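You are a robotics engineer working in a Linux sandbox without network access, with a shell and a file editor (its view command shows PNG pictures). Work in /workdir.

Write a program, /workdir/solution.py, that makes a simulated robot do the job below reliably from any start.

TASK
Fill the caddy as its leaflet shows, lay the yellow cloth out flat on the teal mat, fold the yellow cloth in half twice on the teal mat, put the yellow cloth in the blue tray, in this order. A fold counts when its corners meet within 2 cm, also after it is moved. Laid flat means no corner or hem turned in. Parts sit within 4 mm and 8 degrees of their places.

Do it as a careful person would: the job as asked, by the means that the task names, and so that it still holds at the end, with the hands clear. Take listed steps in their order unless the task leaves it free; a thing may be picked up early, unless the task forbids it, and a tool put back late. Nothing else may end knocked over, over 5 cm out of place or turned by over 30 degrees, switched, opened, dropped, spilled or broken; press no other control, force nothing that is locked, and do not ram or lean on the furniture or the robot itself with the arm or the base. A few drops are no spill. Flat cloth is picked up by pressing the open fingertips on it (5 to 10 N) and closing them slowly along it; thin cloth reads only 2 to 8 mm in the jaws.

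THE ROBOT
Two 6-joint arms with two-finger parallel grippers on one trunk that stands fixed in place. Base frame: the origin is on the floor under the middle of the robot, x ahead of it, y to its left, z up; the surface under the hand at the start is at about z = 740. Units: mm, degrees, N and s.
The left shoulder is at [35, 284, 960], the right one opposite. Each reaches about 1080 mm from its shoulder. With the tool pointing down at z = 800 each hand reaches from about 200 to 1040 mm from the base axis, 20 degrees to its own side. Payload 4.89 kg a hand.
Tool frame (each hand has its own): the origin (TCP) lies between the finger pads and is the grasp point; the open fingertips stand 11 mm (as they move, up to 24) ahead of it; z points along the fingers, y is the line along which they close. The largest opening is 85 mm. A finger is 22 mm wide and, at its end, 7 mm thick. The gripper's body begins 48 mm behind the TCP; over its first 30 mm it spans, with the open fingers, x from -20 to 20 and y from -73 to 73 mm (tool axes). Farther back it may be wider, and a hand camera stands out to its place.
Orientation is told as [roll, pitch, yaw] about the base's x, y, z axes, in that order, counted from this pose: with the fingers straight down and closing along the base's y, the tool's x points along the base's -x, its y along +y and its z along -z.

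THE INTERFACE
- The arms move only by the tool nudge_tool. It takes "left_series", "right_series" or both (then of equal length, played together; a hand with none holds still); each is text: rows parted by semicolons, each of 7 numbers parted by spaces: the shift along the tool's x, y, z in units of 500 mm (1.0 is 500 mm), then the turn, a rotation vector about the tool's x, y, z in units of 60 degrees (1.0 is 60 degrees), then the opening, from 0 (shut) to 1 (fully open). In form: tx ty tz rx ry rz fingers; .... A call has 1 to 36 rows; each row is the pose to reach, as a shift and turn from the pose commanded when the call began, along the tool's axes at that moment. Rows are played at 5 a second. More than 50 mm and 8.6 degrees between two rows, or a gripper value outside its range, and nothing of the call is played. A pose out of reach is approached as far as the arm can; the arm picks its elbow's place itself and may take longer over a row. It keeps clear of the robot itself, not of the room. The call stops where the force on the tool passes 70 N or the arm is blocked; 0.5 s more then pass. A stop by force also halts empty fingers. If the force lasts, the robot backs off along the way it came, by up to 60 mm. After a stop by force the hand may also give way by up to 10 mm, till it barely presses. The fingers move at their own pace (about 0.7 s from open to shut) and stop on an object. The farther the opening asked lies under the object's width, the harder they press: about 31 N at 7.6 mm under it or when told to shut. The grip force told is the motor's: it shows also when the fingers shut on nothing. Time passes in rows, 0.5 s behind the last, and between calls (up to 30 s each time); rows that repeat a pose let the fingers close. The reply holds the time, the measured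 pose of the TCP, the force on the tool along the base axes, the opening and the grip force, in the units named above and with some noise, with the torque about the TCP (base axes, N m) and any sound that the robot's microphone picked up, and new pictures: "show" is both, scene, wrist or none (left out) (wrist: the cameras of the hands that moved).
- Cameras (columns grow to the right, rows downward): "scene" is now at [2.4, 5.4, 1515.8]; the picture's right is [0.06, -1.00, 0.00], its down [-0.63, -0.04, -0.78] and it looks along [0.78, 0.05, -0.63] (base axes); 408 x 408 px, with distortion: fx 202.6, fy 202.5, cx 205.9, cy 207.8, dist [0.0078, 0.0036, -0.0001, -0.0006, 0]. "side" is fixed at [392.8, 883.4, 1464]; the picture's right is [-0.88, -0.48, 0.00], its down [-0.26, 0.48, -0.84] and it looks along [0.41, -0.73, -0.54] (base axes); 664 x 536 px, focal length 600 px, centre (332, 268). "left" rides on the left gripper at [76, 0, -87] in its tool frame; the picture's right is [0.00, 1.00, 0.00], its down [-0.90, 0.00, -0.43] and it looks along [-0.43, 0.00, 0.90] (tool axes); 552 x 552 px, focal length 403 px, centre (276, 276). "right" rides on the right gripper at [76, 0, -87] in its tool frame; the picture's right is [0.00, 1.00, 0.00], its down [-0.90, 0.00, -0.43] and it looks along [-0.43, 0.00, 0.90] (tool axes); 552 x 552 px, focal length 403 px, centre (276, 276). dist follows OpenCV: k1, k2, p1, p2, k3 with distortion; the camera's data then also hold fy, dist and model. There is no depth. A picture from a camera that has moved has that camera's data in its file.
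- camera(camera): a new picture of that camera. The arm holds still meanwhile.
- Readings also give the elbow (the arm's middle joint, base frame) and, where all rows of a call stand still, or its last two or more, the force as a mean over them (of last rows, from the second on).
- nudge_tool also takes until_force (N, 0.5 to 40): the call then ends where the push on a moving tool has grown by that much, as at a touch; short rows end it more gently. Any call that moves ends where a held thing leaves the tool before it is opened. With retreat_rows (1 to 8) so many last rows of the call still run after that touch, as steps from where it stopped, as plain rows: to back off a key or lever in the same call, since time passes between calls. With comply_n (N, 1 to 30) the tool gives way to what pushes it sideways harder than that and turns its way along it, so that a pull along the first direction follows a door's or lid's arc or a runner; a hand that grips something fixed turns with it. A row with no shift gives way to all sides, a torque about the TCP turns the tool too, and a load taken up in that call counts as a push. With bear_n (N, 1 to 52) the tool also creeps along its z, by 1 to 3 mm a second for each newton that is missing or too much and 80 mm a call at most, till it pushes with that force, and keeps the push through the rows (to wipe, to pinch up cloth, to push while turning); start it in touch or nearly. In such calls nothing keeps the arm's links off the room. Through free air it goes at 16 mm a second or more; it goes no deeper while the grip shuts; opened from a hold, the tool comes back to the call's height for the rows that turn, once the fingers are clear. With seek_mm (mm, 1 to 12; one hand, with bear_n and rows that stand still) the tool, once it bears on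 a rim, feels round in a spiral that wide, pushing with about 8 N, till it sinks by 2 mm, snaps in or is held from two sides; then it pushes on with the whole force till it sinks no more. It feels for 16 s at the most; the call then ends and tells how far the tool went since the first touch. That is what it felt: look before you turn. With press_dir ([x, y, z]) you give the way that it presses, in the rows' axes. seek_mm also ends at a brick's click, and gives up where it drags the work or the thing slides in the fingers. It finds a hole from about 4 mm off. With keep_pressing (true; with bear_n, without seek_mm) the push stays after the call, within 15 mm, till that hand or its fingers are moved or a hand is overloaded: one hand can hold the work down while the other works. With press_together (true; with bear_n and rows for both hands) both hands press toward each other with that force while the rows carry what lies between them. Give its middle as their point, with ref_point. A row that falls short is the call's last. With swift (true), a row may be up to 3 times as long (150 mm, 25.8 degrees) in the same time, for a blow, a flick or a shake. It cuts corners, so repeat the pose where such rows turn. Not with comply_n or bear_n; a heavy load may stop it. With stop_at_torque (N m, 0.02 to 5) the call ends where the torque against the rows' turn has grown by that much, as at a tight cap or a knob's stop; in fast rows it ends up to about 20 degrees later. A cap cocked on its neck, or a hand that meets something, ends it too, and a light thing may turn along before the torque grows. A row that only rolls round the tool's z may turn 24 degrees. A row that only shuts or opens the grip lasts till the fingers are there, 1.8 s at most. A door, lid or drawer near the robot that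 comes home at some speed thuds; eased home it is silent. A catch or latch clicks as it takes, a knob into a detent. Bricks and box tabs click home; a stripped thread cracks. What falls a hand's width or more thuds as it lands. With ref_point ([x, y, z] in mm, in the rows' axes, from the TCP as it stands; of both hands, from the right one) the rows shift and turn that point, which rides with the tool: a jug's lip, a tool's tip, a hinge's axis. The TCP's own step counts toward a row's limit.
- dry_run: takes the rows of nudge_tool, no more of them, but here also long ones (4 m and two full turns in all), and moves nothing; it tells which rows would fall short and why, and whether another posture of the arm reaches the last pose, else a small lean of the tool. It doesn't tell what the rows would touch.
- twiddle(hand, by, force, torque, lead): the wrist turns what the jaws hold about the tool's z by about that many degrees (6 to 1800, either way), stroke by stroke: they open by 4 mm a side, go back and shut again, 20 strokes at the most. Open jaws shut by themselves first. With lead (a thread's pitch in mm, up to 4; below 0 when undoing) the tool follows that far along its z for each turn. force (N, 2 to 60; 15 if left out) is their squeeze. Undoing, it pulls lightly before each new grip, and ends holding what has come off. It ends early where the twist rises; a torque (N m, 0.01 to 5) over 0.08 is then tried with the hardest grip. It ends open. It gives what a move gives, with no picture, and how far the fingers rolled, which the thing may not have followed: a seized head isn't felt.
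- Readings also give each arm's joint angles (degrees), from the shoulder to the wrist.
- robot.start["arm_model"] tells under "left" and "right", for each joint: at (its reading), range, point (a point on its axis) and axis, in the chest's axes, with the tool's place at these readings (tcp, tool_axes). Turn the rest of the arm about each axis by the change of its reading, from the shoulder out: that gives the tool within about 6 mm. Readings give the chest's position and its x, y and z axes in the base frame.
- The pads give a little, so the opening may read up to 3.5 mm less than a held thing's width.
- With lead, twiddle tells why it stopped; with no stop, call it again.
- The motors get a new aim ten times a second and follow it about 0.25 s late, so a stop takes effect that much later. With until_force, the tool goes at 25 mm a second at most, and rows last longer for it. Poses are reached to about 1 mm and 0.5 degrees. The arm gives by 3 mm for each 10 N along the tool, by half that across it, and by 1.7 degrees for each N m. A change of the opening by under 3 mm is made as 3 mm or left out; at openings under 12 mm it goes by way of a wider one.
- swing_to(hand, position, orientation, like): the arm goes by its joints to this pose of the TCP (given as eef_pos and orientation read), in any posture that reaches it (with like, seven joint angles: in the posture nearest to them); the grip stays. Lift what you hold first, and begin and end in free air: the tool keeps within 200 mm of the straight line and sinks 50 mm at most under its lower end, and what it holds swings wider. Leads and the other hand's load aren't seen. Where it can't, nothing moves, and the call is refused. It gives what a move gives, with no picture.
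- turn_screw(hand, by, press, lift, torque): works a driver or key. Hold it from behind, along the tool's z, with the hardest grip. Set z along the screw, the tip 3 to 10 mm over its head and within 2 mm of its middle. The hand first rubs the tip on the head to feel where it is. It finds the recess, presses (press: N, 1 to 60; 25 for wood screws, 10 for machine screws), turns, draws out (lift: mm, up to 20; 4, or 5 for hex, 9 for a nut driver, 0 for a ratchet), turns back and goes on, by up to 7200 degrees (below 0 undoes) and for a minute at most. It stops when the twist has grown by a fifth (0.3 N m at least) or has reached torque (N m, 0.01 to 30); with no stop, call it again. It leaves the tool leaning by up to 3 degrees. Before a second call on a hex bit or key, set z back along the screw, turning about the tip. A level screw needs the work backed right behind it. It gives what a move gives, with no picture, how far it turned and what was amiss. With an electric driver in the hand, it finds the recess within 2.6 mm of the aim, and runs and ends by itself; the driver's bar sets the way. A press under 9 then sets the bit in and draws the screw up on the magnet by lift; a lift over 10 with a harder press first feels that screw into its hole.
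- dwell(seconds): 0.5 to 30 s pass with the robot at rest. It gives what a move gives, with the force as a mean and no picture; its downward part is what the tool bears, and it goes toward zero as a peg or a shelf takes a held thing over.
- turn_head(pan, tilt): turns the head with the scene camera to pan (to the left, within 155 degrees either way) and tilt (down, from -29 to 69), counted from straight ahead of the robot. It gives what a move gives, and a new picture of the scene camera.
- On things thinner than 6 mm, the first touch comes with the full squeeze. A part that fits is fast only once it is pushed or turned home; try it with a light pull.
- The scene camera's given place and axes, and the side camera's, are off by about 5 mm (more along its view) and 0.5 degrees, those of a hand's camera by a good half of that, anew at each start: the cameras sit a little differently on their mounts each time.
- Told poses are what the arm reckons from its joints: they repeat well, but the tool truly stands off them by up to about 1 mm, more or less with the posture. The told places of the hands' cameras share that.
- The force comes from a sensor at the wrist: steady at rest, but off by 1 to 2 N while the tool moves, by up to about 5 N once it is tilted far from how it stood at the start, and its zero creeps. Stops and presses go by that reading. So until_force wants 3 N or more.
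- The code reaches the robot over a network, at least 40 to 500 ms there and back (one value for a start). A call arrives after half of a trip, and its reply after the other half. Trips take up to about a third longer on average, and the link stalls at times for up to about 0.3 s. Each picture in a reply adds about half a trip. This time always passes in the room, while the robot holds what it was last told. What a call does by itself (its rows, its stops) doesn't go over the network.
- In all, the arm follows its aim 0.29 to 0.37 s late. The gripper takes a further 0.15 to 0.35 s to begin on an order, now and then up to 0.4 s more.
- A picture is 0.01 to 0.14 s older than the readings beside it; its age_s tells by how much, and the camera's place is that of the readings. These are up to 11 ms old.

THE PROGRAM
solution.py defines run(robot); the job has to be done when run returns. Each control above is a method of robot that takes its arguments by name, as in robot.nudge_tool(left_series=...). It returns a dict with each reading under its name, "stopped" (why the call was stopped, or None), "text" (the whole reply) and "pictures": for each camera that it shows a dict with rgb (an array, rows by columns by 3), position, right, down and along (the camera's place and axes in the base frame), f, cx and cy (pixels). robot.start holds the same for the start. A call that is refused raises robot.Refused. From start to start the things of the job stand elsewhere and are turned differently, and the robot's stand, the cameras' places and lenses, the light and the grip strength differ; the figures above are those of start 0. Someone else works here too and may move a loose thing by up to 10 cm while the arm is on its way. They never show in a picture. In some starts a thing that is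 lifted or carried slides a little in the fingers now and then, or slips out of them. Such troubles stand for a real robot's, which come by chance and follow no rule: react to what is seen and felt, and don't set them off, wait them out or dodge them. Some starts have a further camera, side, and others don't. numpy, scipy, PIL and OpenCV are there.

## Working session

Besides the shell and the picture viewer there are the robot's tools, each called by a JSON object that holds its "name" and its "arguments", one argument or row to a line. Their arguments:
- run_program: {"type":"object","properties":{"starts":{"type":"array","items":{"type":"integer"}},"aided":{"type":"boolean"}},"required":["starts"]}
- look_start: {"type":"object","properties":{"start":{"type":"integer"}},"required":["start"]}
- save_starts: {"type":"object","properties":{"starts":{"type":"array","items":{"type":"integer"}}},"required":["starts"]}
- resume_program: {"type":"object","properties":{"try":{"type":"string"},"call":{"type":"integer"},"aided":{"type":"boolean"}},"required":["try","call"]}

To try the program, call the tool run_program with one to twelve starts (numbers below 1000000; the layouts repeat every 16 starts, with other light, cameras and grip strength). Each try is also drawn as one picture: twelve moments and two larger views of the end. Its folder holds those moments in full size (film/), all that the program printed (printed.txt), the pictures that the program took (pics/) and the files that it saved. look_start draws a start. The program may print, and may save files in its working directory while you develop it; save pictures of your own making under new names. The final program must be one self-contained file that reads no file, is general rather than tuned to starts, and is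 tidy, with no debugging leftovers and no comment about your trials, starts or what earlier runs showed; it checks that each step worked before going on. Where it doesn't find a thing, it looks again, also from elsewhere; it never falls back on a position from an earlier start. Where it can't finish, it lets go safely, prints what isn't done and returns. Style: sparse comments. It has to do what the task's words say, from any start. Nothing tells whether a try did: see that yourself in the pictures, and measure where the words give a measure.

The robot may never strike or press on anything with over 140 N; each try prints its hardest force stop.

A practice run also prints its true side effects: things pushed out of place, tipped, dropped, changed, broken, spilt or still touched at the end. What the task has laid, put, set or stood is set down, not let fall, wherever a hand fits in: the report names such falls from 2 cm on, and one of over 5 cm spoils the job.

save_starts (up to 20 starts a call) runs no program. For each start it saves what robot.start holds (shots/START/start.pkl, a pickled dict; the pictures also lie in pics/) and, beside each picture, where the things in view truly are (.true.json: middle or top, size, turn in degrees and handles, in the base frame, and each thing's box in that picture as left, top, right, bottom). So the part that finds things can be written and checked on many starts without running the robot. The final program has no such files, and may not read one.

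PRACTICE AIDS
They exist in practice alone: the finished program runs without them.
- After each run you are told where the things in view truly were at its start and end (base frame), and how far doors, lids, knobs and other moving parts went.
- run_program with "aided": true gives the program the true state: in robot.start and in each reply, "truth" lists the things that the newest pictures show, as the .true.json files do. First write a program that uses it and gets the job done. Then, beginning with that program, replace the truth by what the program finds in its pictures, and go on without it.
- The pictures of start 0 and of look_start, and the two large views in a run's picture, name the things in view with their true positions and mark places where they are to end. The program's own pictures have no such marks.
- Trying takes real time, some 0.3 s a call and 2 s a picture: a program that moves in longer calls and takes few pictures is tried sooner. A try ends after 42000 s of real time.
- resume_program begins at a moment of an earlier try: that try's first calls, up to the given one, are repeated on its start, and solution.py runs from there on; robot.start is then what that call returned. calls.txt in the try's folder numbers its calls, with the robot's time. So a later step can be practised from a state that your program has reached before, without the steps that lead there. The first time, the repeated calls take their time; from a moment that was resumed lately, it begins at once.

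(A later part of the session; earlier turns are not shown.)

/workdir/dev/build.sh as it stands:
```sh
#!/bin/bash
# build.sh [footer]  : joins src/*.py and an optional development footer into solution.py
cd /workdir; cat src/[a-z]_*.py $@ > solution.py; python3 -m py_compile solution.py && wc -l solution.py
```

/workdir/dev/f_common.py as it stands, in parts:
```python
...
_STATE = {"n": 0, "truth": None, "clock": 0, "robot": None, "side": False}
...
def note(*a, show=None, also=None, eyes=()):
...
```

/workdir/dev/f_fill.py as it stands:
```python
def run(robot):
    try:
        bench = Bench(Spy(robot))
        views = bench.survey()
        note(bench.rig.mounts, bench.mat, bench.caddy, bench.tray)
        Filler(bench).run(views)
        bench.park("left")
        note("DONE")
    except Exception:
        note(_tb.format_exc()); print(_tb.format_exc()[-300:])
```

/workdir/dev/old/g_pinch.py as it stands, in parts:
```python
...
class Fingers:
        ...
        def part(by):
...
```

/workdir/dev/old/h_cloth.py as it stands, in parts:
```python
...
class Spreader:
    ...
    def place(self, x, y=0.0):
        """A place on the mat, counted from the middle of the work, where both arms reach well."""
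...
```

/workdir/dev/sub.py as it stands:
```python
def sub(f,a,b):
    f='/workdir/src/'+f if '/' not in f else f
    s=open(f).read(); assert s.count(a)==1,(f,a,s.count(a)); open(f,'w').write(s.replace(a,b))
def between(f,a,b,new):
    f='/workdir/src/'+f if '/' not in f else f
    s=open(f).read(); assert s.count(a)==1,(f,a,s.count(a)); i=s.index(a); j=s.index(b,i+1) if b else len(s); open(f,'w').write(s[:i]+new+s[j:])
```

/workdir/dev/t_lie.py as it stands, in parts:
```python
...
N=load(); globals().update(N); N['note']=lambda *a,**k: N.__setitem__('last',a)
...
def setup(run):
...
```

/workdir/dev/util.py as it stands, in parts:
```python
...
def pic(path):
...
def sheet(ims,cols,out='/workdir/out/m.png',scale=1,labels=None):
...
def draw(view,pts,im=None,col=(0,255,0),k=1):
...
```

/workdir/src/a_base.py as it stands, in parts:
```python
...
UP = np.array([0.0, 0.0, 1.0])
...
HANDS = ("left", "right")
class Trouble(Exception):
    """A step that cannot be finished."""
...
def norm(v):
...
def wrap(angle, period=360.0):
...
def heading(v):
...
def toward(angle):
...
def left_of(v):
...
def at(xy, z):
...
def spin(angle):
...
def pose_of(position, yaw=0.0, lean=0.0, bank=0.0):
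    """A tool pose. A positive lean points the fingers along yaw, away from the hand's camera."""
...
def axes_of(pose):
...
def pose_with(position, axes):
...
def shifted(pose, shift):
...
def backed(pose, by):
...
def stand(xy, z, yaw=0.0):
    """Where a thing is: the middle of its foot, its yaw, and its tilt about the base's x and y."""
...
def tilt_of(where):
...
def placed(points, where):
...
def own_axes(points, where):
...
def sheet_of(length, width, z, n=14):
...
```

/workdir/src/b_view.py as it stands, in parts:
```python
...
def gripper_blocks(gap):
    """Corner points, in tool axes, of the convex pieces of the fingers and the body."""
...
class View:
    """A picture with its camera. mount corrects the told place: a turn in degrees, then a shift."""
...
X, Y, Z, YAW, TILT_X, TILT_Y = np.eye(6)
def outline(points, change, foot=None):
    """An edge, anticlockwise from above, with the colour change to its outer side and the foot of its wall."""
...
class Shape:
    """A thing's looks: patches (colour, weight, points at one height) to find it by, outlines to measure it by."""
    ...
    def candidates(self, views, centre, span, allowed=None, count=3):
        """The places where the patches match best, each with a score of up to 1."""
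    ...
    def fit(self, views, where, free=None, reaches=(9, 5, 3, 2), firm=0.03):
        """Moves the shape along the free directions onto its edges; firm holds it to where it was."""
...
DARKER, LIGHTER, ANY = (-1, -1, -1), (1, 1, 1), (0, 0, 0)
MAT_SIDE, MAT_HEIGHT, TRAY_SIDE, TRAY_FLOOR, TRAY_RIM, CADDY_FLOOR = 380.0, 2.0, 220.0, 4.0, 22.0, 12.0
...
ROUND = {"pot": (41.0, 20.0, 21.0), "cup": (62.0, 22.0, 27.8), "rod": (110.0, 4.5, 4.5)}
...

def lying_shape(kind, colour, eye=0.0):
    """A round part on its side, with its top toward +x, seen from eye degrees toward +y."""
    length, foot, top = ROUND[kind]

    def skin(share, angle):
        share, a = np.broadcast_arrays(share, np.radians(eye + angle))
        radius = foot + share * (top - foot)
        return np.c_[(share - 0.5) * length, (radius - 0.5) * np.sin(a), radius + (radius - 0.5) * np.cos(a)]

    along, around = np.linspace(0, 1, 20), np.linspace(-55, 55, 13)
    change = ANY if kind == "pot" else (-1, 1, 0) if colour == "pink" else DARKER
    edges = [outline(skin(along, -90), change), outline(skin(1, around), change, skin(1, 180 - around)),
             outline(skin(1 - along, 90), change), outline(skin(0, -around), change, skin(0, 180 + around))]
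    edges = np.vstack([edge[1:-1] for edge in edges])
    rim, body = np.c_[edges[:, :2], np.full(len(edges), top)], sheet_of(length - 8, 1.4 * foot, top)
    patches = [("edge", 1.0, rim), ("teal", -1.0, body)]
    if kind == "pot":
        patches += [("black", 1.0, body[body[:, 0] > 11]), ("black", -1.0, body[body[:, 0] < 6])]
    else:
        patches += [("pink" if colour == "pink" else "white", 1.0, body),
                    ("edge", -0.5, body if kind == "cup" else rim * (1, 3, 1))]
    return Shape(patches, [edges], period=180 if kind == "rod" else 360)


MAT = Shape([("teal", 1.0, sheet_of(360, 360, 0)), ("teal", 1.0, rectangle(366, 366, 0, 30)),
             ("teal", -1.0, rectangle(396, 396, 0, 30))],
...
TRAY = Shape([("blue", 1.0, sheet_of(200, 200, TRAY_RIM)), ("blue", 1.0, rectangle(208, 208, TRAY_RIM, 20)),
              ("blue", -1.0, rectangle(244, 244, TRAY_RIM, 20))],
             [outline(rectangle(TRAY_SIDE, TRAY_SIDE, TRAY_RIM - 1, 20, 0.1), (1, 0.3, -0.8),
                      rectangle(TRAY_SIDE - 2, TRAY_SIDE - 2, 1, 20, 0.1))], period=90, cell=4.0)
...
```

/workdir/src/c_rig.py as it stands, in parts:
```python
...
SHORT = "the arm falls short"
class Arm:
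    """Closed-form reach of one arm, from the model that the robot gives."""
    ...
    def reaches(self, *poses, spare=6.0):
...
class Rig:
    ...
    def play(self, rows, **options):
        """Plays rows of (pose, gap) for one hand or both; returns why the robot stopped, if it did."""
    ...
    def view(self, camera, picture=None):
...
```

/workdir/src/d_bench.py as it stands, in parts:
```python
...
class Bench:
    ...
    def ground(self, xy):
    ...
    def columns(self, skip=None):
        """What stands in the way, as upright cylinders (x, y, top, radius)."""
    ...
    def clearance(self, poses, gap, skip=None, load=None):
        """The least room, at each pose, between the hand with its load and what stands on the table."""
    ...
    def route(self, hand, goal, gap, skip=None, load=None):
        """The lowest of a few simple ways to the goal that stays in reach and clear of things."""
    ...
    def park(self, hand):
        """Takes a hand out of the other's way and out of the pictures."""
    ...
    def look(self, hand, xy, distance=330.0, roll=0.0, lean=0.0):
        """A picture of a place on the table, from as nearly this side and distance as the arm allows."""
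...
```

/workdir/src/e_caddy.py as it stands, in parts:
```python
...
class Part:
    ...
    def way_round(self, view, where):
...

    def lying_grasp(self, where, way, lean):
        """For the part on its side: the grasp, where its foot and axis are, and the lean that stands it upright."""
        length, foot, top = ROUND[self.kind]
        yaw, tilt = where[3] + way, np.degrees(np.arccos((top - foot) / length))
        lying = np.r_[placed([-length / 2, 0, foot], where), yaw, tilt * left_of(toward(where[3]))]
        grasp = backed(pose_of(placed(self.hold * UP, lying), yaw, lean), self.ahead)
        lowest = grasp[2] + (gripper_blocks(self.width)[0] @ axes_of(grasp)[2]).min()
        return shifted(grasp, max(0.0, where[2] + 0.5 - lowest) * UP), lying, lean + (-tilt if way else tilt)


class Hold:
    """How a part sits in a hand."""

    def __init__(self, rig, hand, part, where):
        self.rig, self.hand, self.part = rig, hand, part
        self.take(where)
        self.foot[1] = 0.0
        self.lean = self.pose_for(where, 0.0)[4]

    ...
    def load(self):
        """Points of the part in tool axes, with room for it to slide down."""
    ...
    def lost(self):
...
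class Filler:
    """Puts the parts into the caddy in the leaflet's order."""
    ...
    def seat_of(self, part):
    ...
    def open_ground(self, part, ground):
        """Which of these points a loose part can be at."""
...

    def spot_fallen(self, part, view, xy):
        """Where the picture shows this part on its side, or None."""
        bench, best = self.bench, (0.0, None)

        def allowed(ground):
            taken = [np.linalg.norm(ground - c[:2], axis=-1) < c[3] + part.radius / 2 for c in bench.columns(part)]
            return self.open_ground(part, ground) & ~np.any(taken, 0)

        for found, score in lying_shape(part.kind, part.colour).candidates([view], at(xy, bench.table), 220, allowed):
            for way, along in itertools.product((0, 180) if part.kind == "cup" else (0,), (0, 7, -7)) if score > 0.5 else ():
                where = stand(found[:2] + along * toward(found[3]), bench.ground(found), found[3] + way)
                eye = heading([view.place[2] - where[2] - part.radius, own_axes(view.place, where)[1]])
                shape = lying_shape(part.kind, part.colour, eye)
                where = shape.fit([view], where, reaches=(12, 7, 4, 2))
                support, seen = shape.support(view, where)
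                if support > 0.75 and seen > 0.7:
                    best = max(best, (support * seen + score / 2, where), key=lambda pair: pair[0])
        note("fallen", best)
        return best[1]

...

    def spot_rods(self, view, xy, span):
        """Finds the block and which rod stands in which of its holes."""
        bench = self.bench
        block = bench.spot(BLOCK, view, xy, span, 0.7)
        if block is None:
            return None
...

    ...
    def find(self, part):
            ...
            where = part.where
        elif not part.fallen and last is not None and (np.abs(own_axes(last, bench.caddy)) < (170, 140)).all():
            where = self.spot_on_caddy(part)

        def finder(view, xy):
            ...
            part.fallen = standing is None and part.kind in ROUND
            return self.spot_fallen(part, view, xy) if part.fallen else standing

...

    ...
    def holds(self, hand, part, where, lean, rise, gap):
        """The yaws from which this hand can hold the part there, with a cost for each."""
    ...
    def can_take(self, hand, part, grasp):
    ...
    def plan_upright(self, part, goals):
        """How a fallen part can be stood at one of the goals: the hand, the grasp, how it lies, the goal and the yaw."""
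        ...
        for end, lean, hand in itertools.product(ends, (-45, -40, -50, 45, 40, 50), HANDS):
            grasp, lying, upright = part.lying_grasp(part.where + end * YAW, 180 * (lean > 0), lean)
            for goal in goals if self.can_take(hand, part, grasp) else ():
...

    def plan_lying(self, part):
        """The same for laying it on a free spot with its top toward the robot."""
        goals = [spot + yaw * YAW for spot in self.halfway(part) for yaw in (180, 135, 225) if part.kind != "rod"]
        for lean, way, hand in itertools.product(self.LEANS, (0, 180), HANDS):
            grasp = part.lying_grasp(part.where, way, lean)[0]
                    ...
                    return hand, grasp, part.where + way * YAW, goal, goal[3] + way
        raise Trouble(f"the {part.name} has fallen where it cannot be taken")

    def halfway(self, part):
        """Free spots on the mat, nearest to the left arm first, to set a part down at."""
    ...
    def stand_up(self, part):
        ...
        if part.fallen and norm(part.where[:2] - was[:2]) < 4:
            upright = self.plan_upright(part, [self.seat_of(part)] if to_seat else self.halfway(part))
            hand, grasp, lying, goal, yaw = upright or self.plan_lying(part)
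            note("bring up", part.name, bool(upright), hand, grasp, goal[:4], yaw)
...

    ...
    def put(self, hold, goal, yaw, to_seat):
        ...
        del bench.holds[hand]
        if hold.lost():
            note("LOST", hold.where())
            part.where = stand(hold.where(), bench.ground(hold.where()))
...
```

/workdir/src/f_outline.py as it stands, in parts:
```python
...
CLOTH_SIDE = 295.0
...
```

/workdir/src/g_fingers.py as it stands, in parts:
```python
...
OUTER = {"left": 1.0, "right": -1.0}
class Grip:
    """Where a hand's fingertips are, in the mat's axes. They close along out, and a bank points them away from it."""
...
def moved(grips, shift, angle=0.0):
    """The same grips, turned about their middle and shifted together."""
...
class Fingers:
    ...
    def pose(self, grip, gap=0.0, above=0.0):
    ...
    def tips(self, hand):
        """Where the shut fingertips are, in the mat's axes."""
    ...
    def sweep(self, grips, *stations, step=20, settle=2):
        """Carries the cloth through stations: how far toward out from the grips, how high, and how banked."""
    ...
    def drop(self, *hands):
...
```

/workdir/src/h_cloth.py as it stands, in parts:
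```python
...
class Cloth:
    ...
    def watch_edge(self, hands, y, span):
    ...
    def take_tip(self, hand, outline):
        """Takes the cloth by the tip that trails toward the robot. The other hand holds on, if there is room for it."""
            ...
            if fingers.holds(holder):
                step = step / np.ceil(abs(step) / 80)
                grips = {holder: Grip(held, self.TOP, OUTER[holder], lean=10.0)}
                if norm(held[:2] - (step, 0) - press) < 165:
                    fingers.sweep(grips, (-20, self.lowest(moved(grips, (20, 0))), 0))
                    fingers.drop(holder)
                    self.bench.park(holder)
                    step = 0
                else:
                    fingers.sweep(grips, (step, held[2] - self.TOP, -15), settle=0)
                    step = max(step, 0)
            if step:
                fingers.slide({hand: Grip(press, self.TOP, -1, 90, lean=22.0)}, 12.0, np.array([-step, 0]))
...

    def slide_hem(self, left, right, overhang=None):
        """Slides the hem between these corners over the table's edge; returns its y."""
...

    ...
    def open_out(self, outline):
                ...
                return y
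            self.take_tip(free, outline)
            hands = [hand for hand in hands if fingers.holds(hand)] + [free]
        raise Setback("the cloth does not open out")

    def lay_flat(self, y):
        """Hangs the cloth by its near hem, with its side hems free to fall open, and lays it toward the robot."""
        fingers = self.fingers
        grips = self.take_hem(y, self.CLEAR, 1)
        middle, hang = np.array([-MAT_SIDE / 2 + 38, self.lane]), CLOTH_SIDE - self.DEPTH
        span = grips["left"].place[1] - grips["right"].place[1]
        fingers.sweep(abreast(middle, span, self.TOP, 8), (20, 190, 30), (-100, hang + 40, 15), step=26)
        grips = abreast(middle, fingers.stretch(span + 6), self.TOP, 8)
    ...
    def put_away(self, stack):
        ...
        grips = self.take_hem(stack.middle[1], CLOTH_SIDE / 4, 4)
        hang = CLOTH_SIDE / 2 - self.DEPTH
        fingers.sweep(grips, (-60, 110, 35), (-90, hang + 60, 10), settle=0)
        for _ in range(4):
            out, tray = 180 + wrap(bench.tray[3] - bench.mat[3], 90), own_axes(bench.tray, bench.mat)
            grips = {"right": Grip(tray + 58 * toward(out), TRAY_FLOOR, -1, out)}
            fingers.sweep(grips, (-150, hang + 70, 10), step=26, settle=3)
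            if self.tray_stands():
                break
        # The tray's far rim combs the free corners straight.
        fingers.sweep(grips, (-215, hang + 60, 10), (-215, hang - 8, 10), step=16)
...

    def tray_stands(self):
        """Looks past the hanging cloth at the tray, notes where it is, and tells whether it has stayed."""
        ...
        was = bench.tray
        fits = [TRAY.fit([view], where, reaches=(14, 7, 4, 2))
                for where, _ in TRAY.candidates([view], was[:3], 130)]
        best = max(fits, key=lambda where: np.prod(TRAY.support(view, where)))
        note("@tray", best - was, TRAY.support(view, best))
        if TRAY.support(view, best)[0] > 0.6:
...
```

View /workdir/out/m.png

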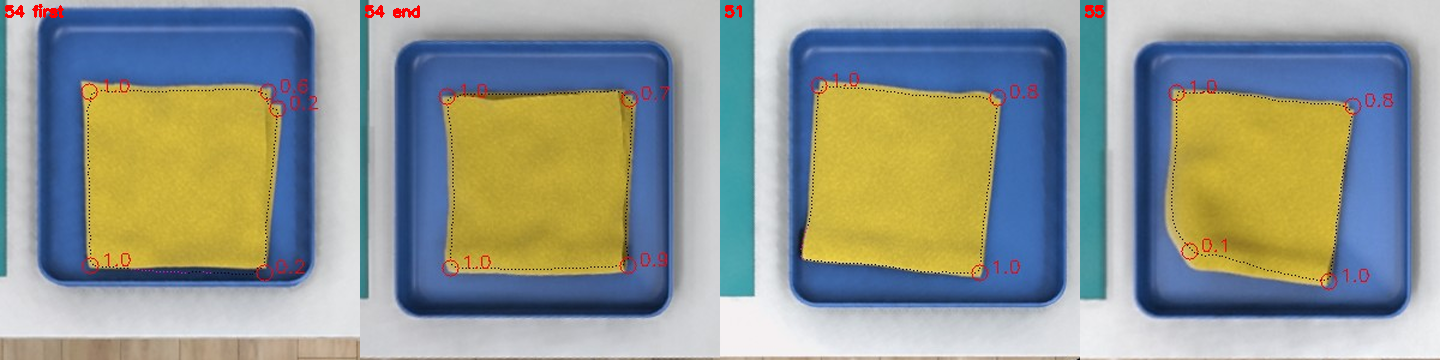

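```bash
cd /workdir && cp -r src dev/old/src_054 && PYTHONPATH=dev python3 - <<'E'
from sub import *
# ---- cloth
F='src/h_cloth.py'
sub(F,'''                step = step / np.ceil(abs(step) / 80)
                grips = {holder: Grip(held, self.TOP, OUTER[holder], lean=10.0)}
                if norm(held[:2] - (step, 0) - press) < 165:
                    fingers.sweep(grips, (-20, self.lowest(moved(grips, (20, 0))), 0))
                    fingers.drop(holder)
                    self.bench.park(holder)
                    step = 0
                else:
                    fingers.sweep(grips, (step, held[2] - self.TOP, -15), settle=0)
                    step = max(step, 0)
''','''                step = step / np.ceil(abs(step) / 80)
                if norm(held[:2] - (step, 0) - press) < 165:
                    self.make_room(holder)
                    step = 0
                else:
                    fingers.sweep({holder: Grip(held, self.TOP, OUTER[holder], lean=10.0)},
                                  (step, held[2] - self.TOP, -15), settle=0)
                    step = max(step, 0)
''')
sub(F,'''    def slide_hem(self, left''','''    def make_room(self, hand):
        """Lays down what this hand holds, and takes the hand away."""
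        grips = {hand: Grip(self.fingers.tips(hand), self.TOP, OUTER[hand], lean=10.0)}
        self.fingers.sweep(grips, (-20, self.lowest(moved(grips, (20, 0))), 0))
        self.fingers.drop(hand)
        self.bench.park(hand)

    def slide_hem(self, left''')
sub(F,'''            self.take_tip(free, outline)
''','''            try:
                self.take_tip(free, outline)
            except Setback as setback:
                if str(setback) != SHORT or fingers.holds(free) or not fingers.holds(hands[0]):
                    raise
                # The holding arm is in the way.
                note("@@ROOM")
                self.bench.park(free)
                self.make_room(hands[0])
                self.take_tip(free, self.outline(self.watch_edge([free], y, 60).values()))
''')
sub(F,'''        hang = CLOTH_SIDE / 2 - self.DEPTH
        fingers.sweep(grips, (-60, 110, 35), (-90, hang + 60, 10), settle=0)
        for _ in range(4):
            out, tray = 180 + wrap(bench.tray[3] - bench.mat[3], 90), own_axes(bench.tray, bench.mat)
            grips = {"right": Grip(tray + 58 * toward(out), TRAY_FLOOR, -1, out)}
            fingers.sweep(grips, (-150, hang + 70, 10), step=26, settle=3)
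            if self.tray_stands():
                break
''','''        hang, aside = CLOTH_SIDE / 2 - self.DEPTH, grips["right"].place[1] - self.xy[1]
        fingers.sweep(grips, (-60, 110, 35), (-90, hang + 60, 10), settle=0)
        for looks_left in range(4, -1, -1):
            out, tray = 180 + wrap(bench.tray[3] - bench.mat[3], 90), own_axes(bench.tray, bench.mat)
            grips = {"right": Grip(tray + 58 * toward(out) + aside * toward(out - 90), TRAY_FLOOR, -1, out)}
            fingers.sweep(grips, (-150, hang + 70, 10), step=26, settle=3)
            if not looks_left or self.tray_stands():
                break
''')
sub(F,'''        fits = [TRAY.fit([view], where, reaches=(14, 7, 4, 2))
                for where, _ in TRAY.candidates([view], was[:3], 130)]
        best = max(fits, key=lambda where: np.prod(TRAY.support(view, where)))
''','''        best = TRAY.fit([view], was, reaches=(7, 4, 2))
        if TRAY.support(view, best)[0] < 0.85:
            fits = [TRAY.fit([view], where, reaches=(14, 7, 4, 2)) for where, _ in TRAY.candidates([view], was[:3], 130)]
            best = max(fits + [best], key=lambda where: np.prod(TRAY.support(view, where)))
''')
# ---- lying parts
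F='src/b_view.py'
between(F,'def lying_shape(kind, colour, eye=0.0):','MAT = Shape(','''class Lying(Shape):
    """A round part on its side, with its top toward +x. Its outline depends on where it is seen from."""

    def __init__(self, kind, colour):
        self.sizes = length, foot, top = ROUND[kind]
        self.tone = ANY if kind == "pot" else (-1, 1, 0) if colour == "pink" else DARKER
        edges, body = self.edges(0.0), sheet_of(length - 8, 1.4 * foot, top)
        rim = np.c_[edges[:, :2], np.full(len(edges), top)]
        patches = [("edge", 1.0, rim), ("teal", -1.0, body)]
        if kind == "pot":
            patches += [("black", 1.0, body[body[:, 0] > 11]), ("black", -1.0, body[body[:, 0] < 6])]
        else:
            patches += [(colour, 1.0, body), ("edge", -0.5, body if kind == "cup" else rim * (1, 3, 1))]
        super().__init__(patches, [edges], period=180 if kind == "rod" else 360)

    def edges(self, eye):
        length, foot, top = self.sizes

        def skin(share, angle):
            share, a = np.broadcast_arrays(share, np.radians(eye + angle))
            radius = foot + share * (top - foot)
            return np.c_[(share - 0.5) * length, (radius - 0.5) * np.sin(a), radius + (radius - 0.5) * np.cos(a)]

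        along, around = np.linspace(0, 1, 20), np.linspace(-55, 55, 13)
        sides = ((skin(along, -90), None), (skin(1, around), skin(1, 180 - around)),
                 (skin(1 - along, 90), None), (skin(0, -around), skin(0, 180 + around)))
        return np.vstack([outline(near, self.tone, far)[1:-1] for near, far in sides])

    def measure(self, view, where, reach):
        _, aside, above = (view.place - where[:3]) @ tilt_of(where) @ spin(where[3])
        self.top, self.foot, self.along, self.change = np.hsplit(self.edges(heading([above - self.sizes[2], aside])), 4)
        return super().measure(view, where, reach)


''')
F='src/e_caddy.py'
between(F,'    def lying_grasp(self, where, way, lean):','class Hold:','''    def top_grasp(self, where, lean):
        """For the part on its side: the grasp from its top end, where its foot and axis are, and the upright lean."""
        length, foot, top = ROUND[self.kind]
        yaw, tilt = where[3] + 180 * (lean > 0), np.degrees(np.arccos((top - foot) / length))
        lying = np.r_[placed([-length / 2, 0, foot], where), yaw, tilt * left_of(toward(where[3]))]
        grasp = backed(pose_of(placed(self.hold * UP, lying), yaw, lean), self.ahead)
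        lowest = grasp[2] + (gripper_blocks(self.width)[0] @ axes_of(grasp)[2]).min()
        return shifted(grasp, max(0.0, where[2] + 0.5 - lowest) * UP), lying, lean - np.sign(lean) * tilt

    def waist_grasp(self, where, way, lean, rise):
        """For the part on its side: a grasp across its middle, with a lean that is counted from square to the part."""
        axes = tilt_of(where) @ axes_of(pose_of((0, 0, 0), where[3] + way, lean))
        return backed(pose_with(placed((np.mean(ROUND[self.kind][1:]) + rise) * UP, where), axes), self.ahead)


''')
between(F,'    def spot_fallen(self, part, view, xy):','    def spot_rods(','''    def spot_fallen(self, part, views, xy, rise=0.0):
        """Where the pictures show this part on its side, or None. On the caddy, this far up, it may lie aslant."""
        bench, shape, best = self.bench, Lying(part.kind, part.colour), (0.0, None)

        def allowed(ground):
            taken = [np.linalg.norm(ground - c[:2], axis=-1) < c[3] + part.radius / 2
                     for c in bench.columns(part) if c[2] > bench.table + rise + 5]
            near = (np.abs(own_axes(ground, bench.caddy)) < (135, 105)).all(-1)
            return (near if rise else self.open_ground(part, ground)) & ~np.any(taken, 0)

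        for found, score in shape.candidates(views, at(xy, bench.table + rise), 220, allowed):
            free = shape.free + [Z, np.r_[0, 0, 0, 0, left_of(toward(found[3]))]] * bool(rise)
            for way, along in itertools.product((0, 180) if part.kind == "cup" else (0,), (0, 7, -7)) if score > 0.5 else ():
                where = stand(found[:2] + along * toward(found[3]), found[2] if rise else bench.ground(found), found[3] + way)
                where = shape.fit(views, where, free, (12, 7, 4, 2))
                support, seen = np.min([shape.support(view, where) for view in views], 0)
                note("try", round(score, 2), where, round(support, 2), round(seen, 2))
                if support > (0.62 if rise else 0.75) and seen > 0.7:
                    best = max(best, (support * seen + score / 2, where), key=lambda pair: pair[0])
        note("fallen", best)
        return best[1]

    def spot_on_caddy(self, part):
        """Where a part has come down on the caddy, perhaps aslant on a ring or on its side, or None."""
        bench, shape = self.bench, part.shape
        bench.park("right")
        views = [bench.look("left", part.where[:2], 270, roll) for roll in (0, -100)]
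        best = (0.6, None)
        for rise in (CADDY_FLOOR, 18, 24):
            for where, score in shape.candidates(views, at(part.where, bench.table + rise), 110, count=2):
                if score > part.likeness:
                    where = shape.fit(views, where, shape.free + [Z, TILT_X, TILT_Y], (12, 7, 4, 2), firm=0.3)
                    best = max(best, (min(shape.support(view, where)[0] for view in views), where), key=lambda pair: pair[0])
        note("astray", best)
        part.fallen = best[1] is None and part.kind in ROUND
        if part.fallen:
            return self.spot_fallen(part, views, part.where[:2], 18.0)
        return part.way_round(views[0], best[1]) if best[1] is not None and best[1][2] > bench.table + CADDY_FLOOR / 2 else None

''')
sub(F,'''        elif not part.fallen and last is not None and (np.abs''','''        elif part.kind != "rod" and last is not None and (np.abs''')
sub(F,'self.spot_fallen(part, view, xy) if part.fallen','self.spot_fallen(part, [view], xy) if part.fallen')
sub(F,'grasp, lying, upright = part.lying_grasp(part.where + end * YAW, 180 * (lean > 0), lean)','grasp, lying, upright = part.top_grasp(part.where + end * YAW, lean)')
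between(F,'''        for lean, way, hand in itertools.product(self.LEANS, (0, 180), HANDS):''','''        raise Trouble(f"the {part.name} has fallen where''','''        for rise, lean, way, hand in itertools.product((0, 4, 8), self.LEANS, (0, 180), HANDS):
            grasp = part.waist_grasp(part.where, way, lean, rise)
            for goal in goals if abs(grasp[4]) < 40 and self.can_take(hand, part, grasp) else ():
                if self.can_take(hand, part, part.waist_grasp(goal, way, lean, rise)):
                    return hand, grasp, part.where + way * YAW, goal, goal[3] + way
''')
sub(F,'''            upright = self.plan_upright(part, [self.seat_of(part)] if to_seat else self.halfway(part))
''','''            level = part.where[2] < bench.table + 5 and norm(part.where[4:]) < 5
            upright = level and self.plan_upright(part, [self.seat_of(part)] if to_seat else self.halfway(part))
''')
E
cd dev && cat > t_lie4.py <<'E'
from t_lie import *
log=[]; N['note']=lambda *a,**k: print('   ',*a)
f,m,g=setup('054_start44')
P={p.name:p for p in f.bench.parts}
for n,xy in (('white cup',(638,193)),('pink cup',(755,335)),('pink pot',(757,64))): P[n].where=stand(xy,742)
P['purple mould'].where=f.seat_of(P['purple mould'])
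views=[View(pic(f'/workdir/runs/054_start44/pics/{k}_left.png'),g,m,85) for k in ('082','084')]
p=P['white pot']; t=time.time(); w=f.spot_fallen(p,views,np.array([929.,567.]),18.); print(w,time.time()-t)
sh=Lying('pot','white'); ims=[]
for v in views: sh.support(v,w); ims.append(draw(v,placed(sh.top,w)))
sheet(ims,2)
import pickle
st=pickle.load(open('/workdir/runs/054_start46/state.pkl','rb'))['start']
class R: pass
f.rig=f.bench.rig=R(); f.rig.arms={h:Arm(st,h) for h in HANDS}
p.where=w; p.fallen=True; t=time.time(); print(f.plan_lying(p),time.time()-t)
E
python3 t_lie4.py
```

```text
    try 0.81 [858.3 629.  751.6  34.8   0.6  -0.9] 0.71 1.0
    try 0.81 [863.6 632.4 754.5  33.4   7.  -10. ] 0.67 1.0
    try 0.81 [852.6 624.9 753.9  35.7  -5.4   7.7] 0.67 1.0
    try 0.57 [907.  710.8 737.3 219.4  17.  -14.3] 0.5 0.41
    try 0.57 [906.2 709.  742.1 224.   20.3 -17.1] 0.53 0.45
    try 0.57 [893.  695.5 734.2 235.5 -34.4  28.9] 0.62 0.43
    try 0.56 [899.5 673.2 765.8 250.5 -92.7   0. ] 0.5 0.52
    try 0.56 [896.9 695.  743.9 266.3 -40.5   0. ] 0.44 0.28
    try 0.56 [904.3 711.  752.7 259.8 -54.    0. ] 0.0 0.0
    fallen (np.float64(1.1129596315581223), array([858.3, 629. , 751.6,  34.8,   0.6,  -0.9]))
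[858.3 629.  751.6  34.8   0.6  -0.9] 0.4632296562194824
('left', array([857.7, 628.6, 787.1,  34.8,   1.1,   0. ]), array([858.3, 629. , 751.6,  34.8,   0.6,  -0.9]), array([729.3, 149.6, 742.2, 135. ,   0. ,   0. ]), np.float64(135.0)) 0.04618239402770996
```

View /workdir/out/m.png

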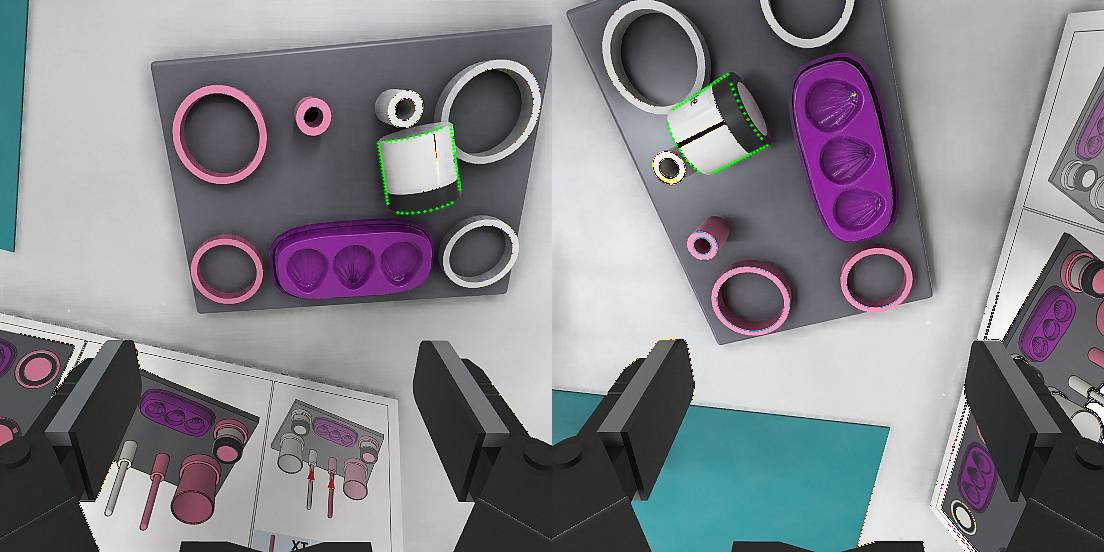

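```bash
cd /workdir && PYTHONPATH=dev python3 - <<'E'
from sub import *
F='src/e_caddy.py'
sub(F,'''        if hold.lost():
            note("LOST"''','''        if hold.lost() and not (to_seat and norm(hold.where()[:2] - goal[:2]) < 3):
            note("LOST"''')
sub(F,'''                note("try", round(score, 2), where, round(support, 2), round(seen, 2))
''','')
E
cat > dev/f_slip.py <<'E'
_carry = Filler.carry; _done = set(); _rng = np.random.default_rng()
def _slip(self, hold, goal):
    bench, rig, part, hand = self.bench, self.rig, hold.part, hold.hand
    if part.name not in _done and part.kind != "rod" and (np.abs(own_axes(goal, bench.caddy)) < (130, 100)).all():
        _done.add(part.name)
        for _ in range(60 if _rng.random() < 0.65 else 0):
            xy = placed([*_rng.uniform((-120, -90), (120, 90)), 0], bench.caddy)[:2]
            end = np.r_[xy, goal[2:]]
            if rig.arms[hand].reaches(end, spare=12) and bench.clearance([end], 75, part, hold.load())[0] > 10:
                path = [rig.pose(hand)] + bench.route(hand, end, 70, part, hold.load())
                rows = [p for a, b in zip(path, path[1:]) for p in np.linspace(a, b, int(max(norm((b - a)[:3]) / 24, np.abs((b - a)[3:]).sum() / 7.5)) + 2)[1:]]
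                rig.play({hand: [(p, rig.gaps[hand] if k < len(rows) - 3 else part.width + 12) for k, p in enumerate(rows)]})
                note("DROPPED", part.name, own_axes(xy, bench.caddy)); return not hold.lost()
    return _carry(self, hold, goal)
Filler.carry = _slip
_find = Filler.find
def _found(self, part):
    try: _find(self, part)
    finally:
        t = next((t for t in _STATE["truth"] if (t["name"].startswith(part.colour) or part.kind == "mould") and part.kind in t["name"] and "block" not in t["name"]), None)
        note("truth", t and (t["centre"], t["tilt"], t["yaw"]))
Filler.find = _found
E
cd dev && python3 mock.py 0,6 | grep start; cd .. && dev/build.sh dev/f_common.py dev/f_slip.py dev/f_fill.py && python3 -c "import solution"
```

```text
start 0 0.0 ok 191 507 6
start 6 200.0 ok 190 508 7
2219 solution.py
```

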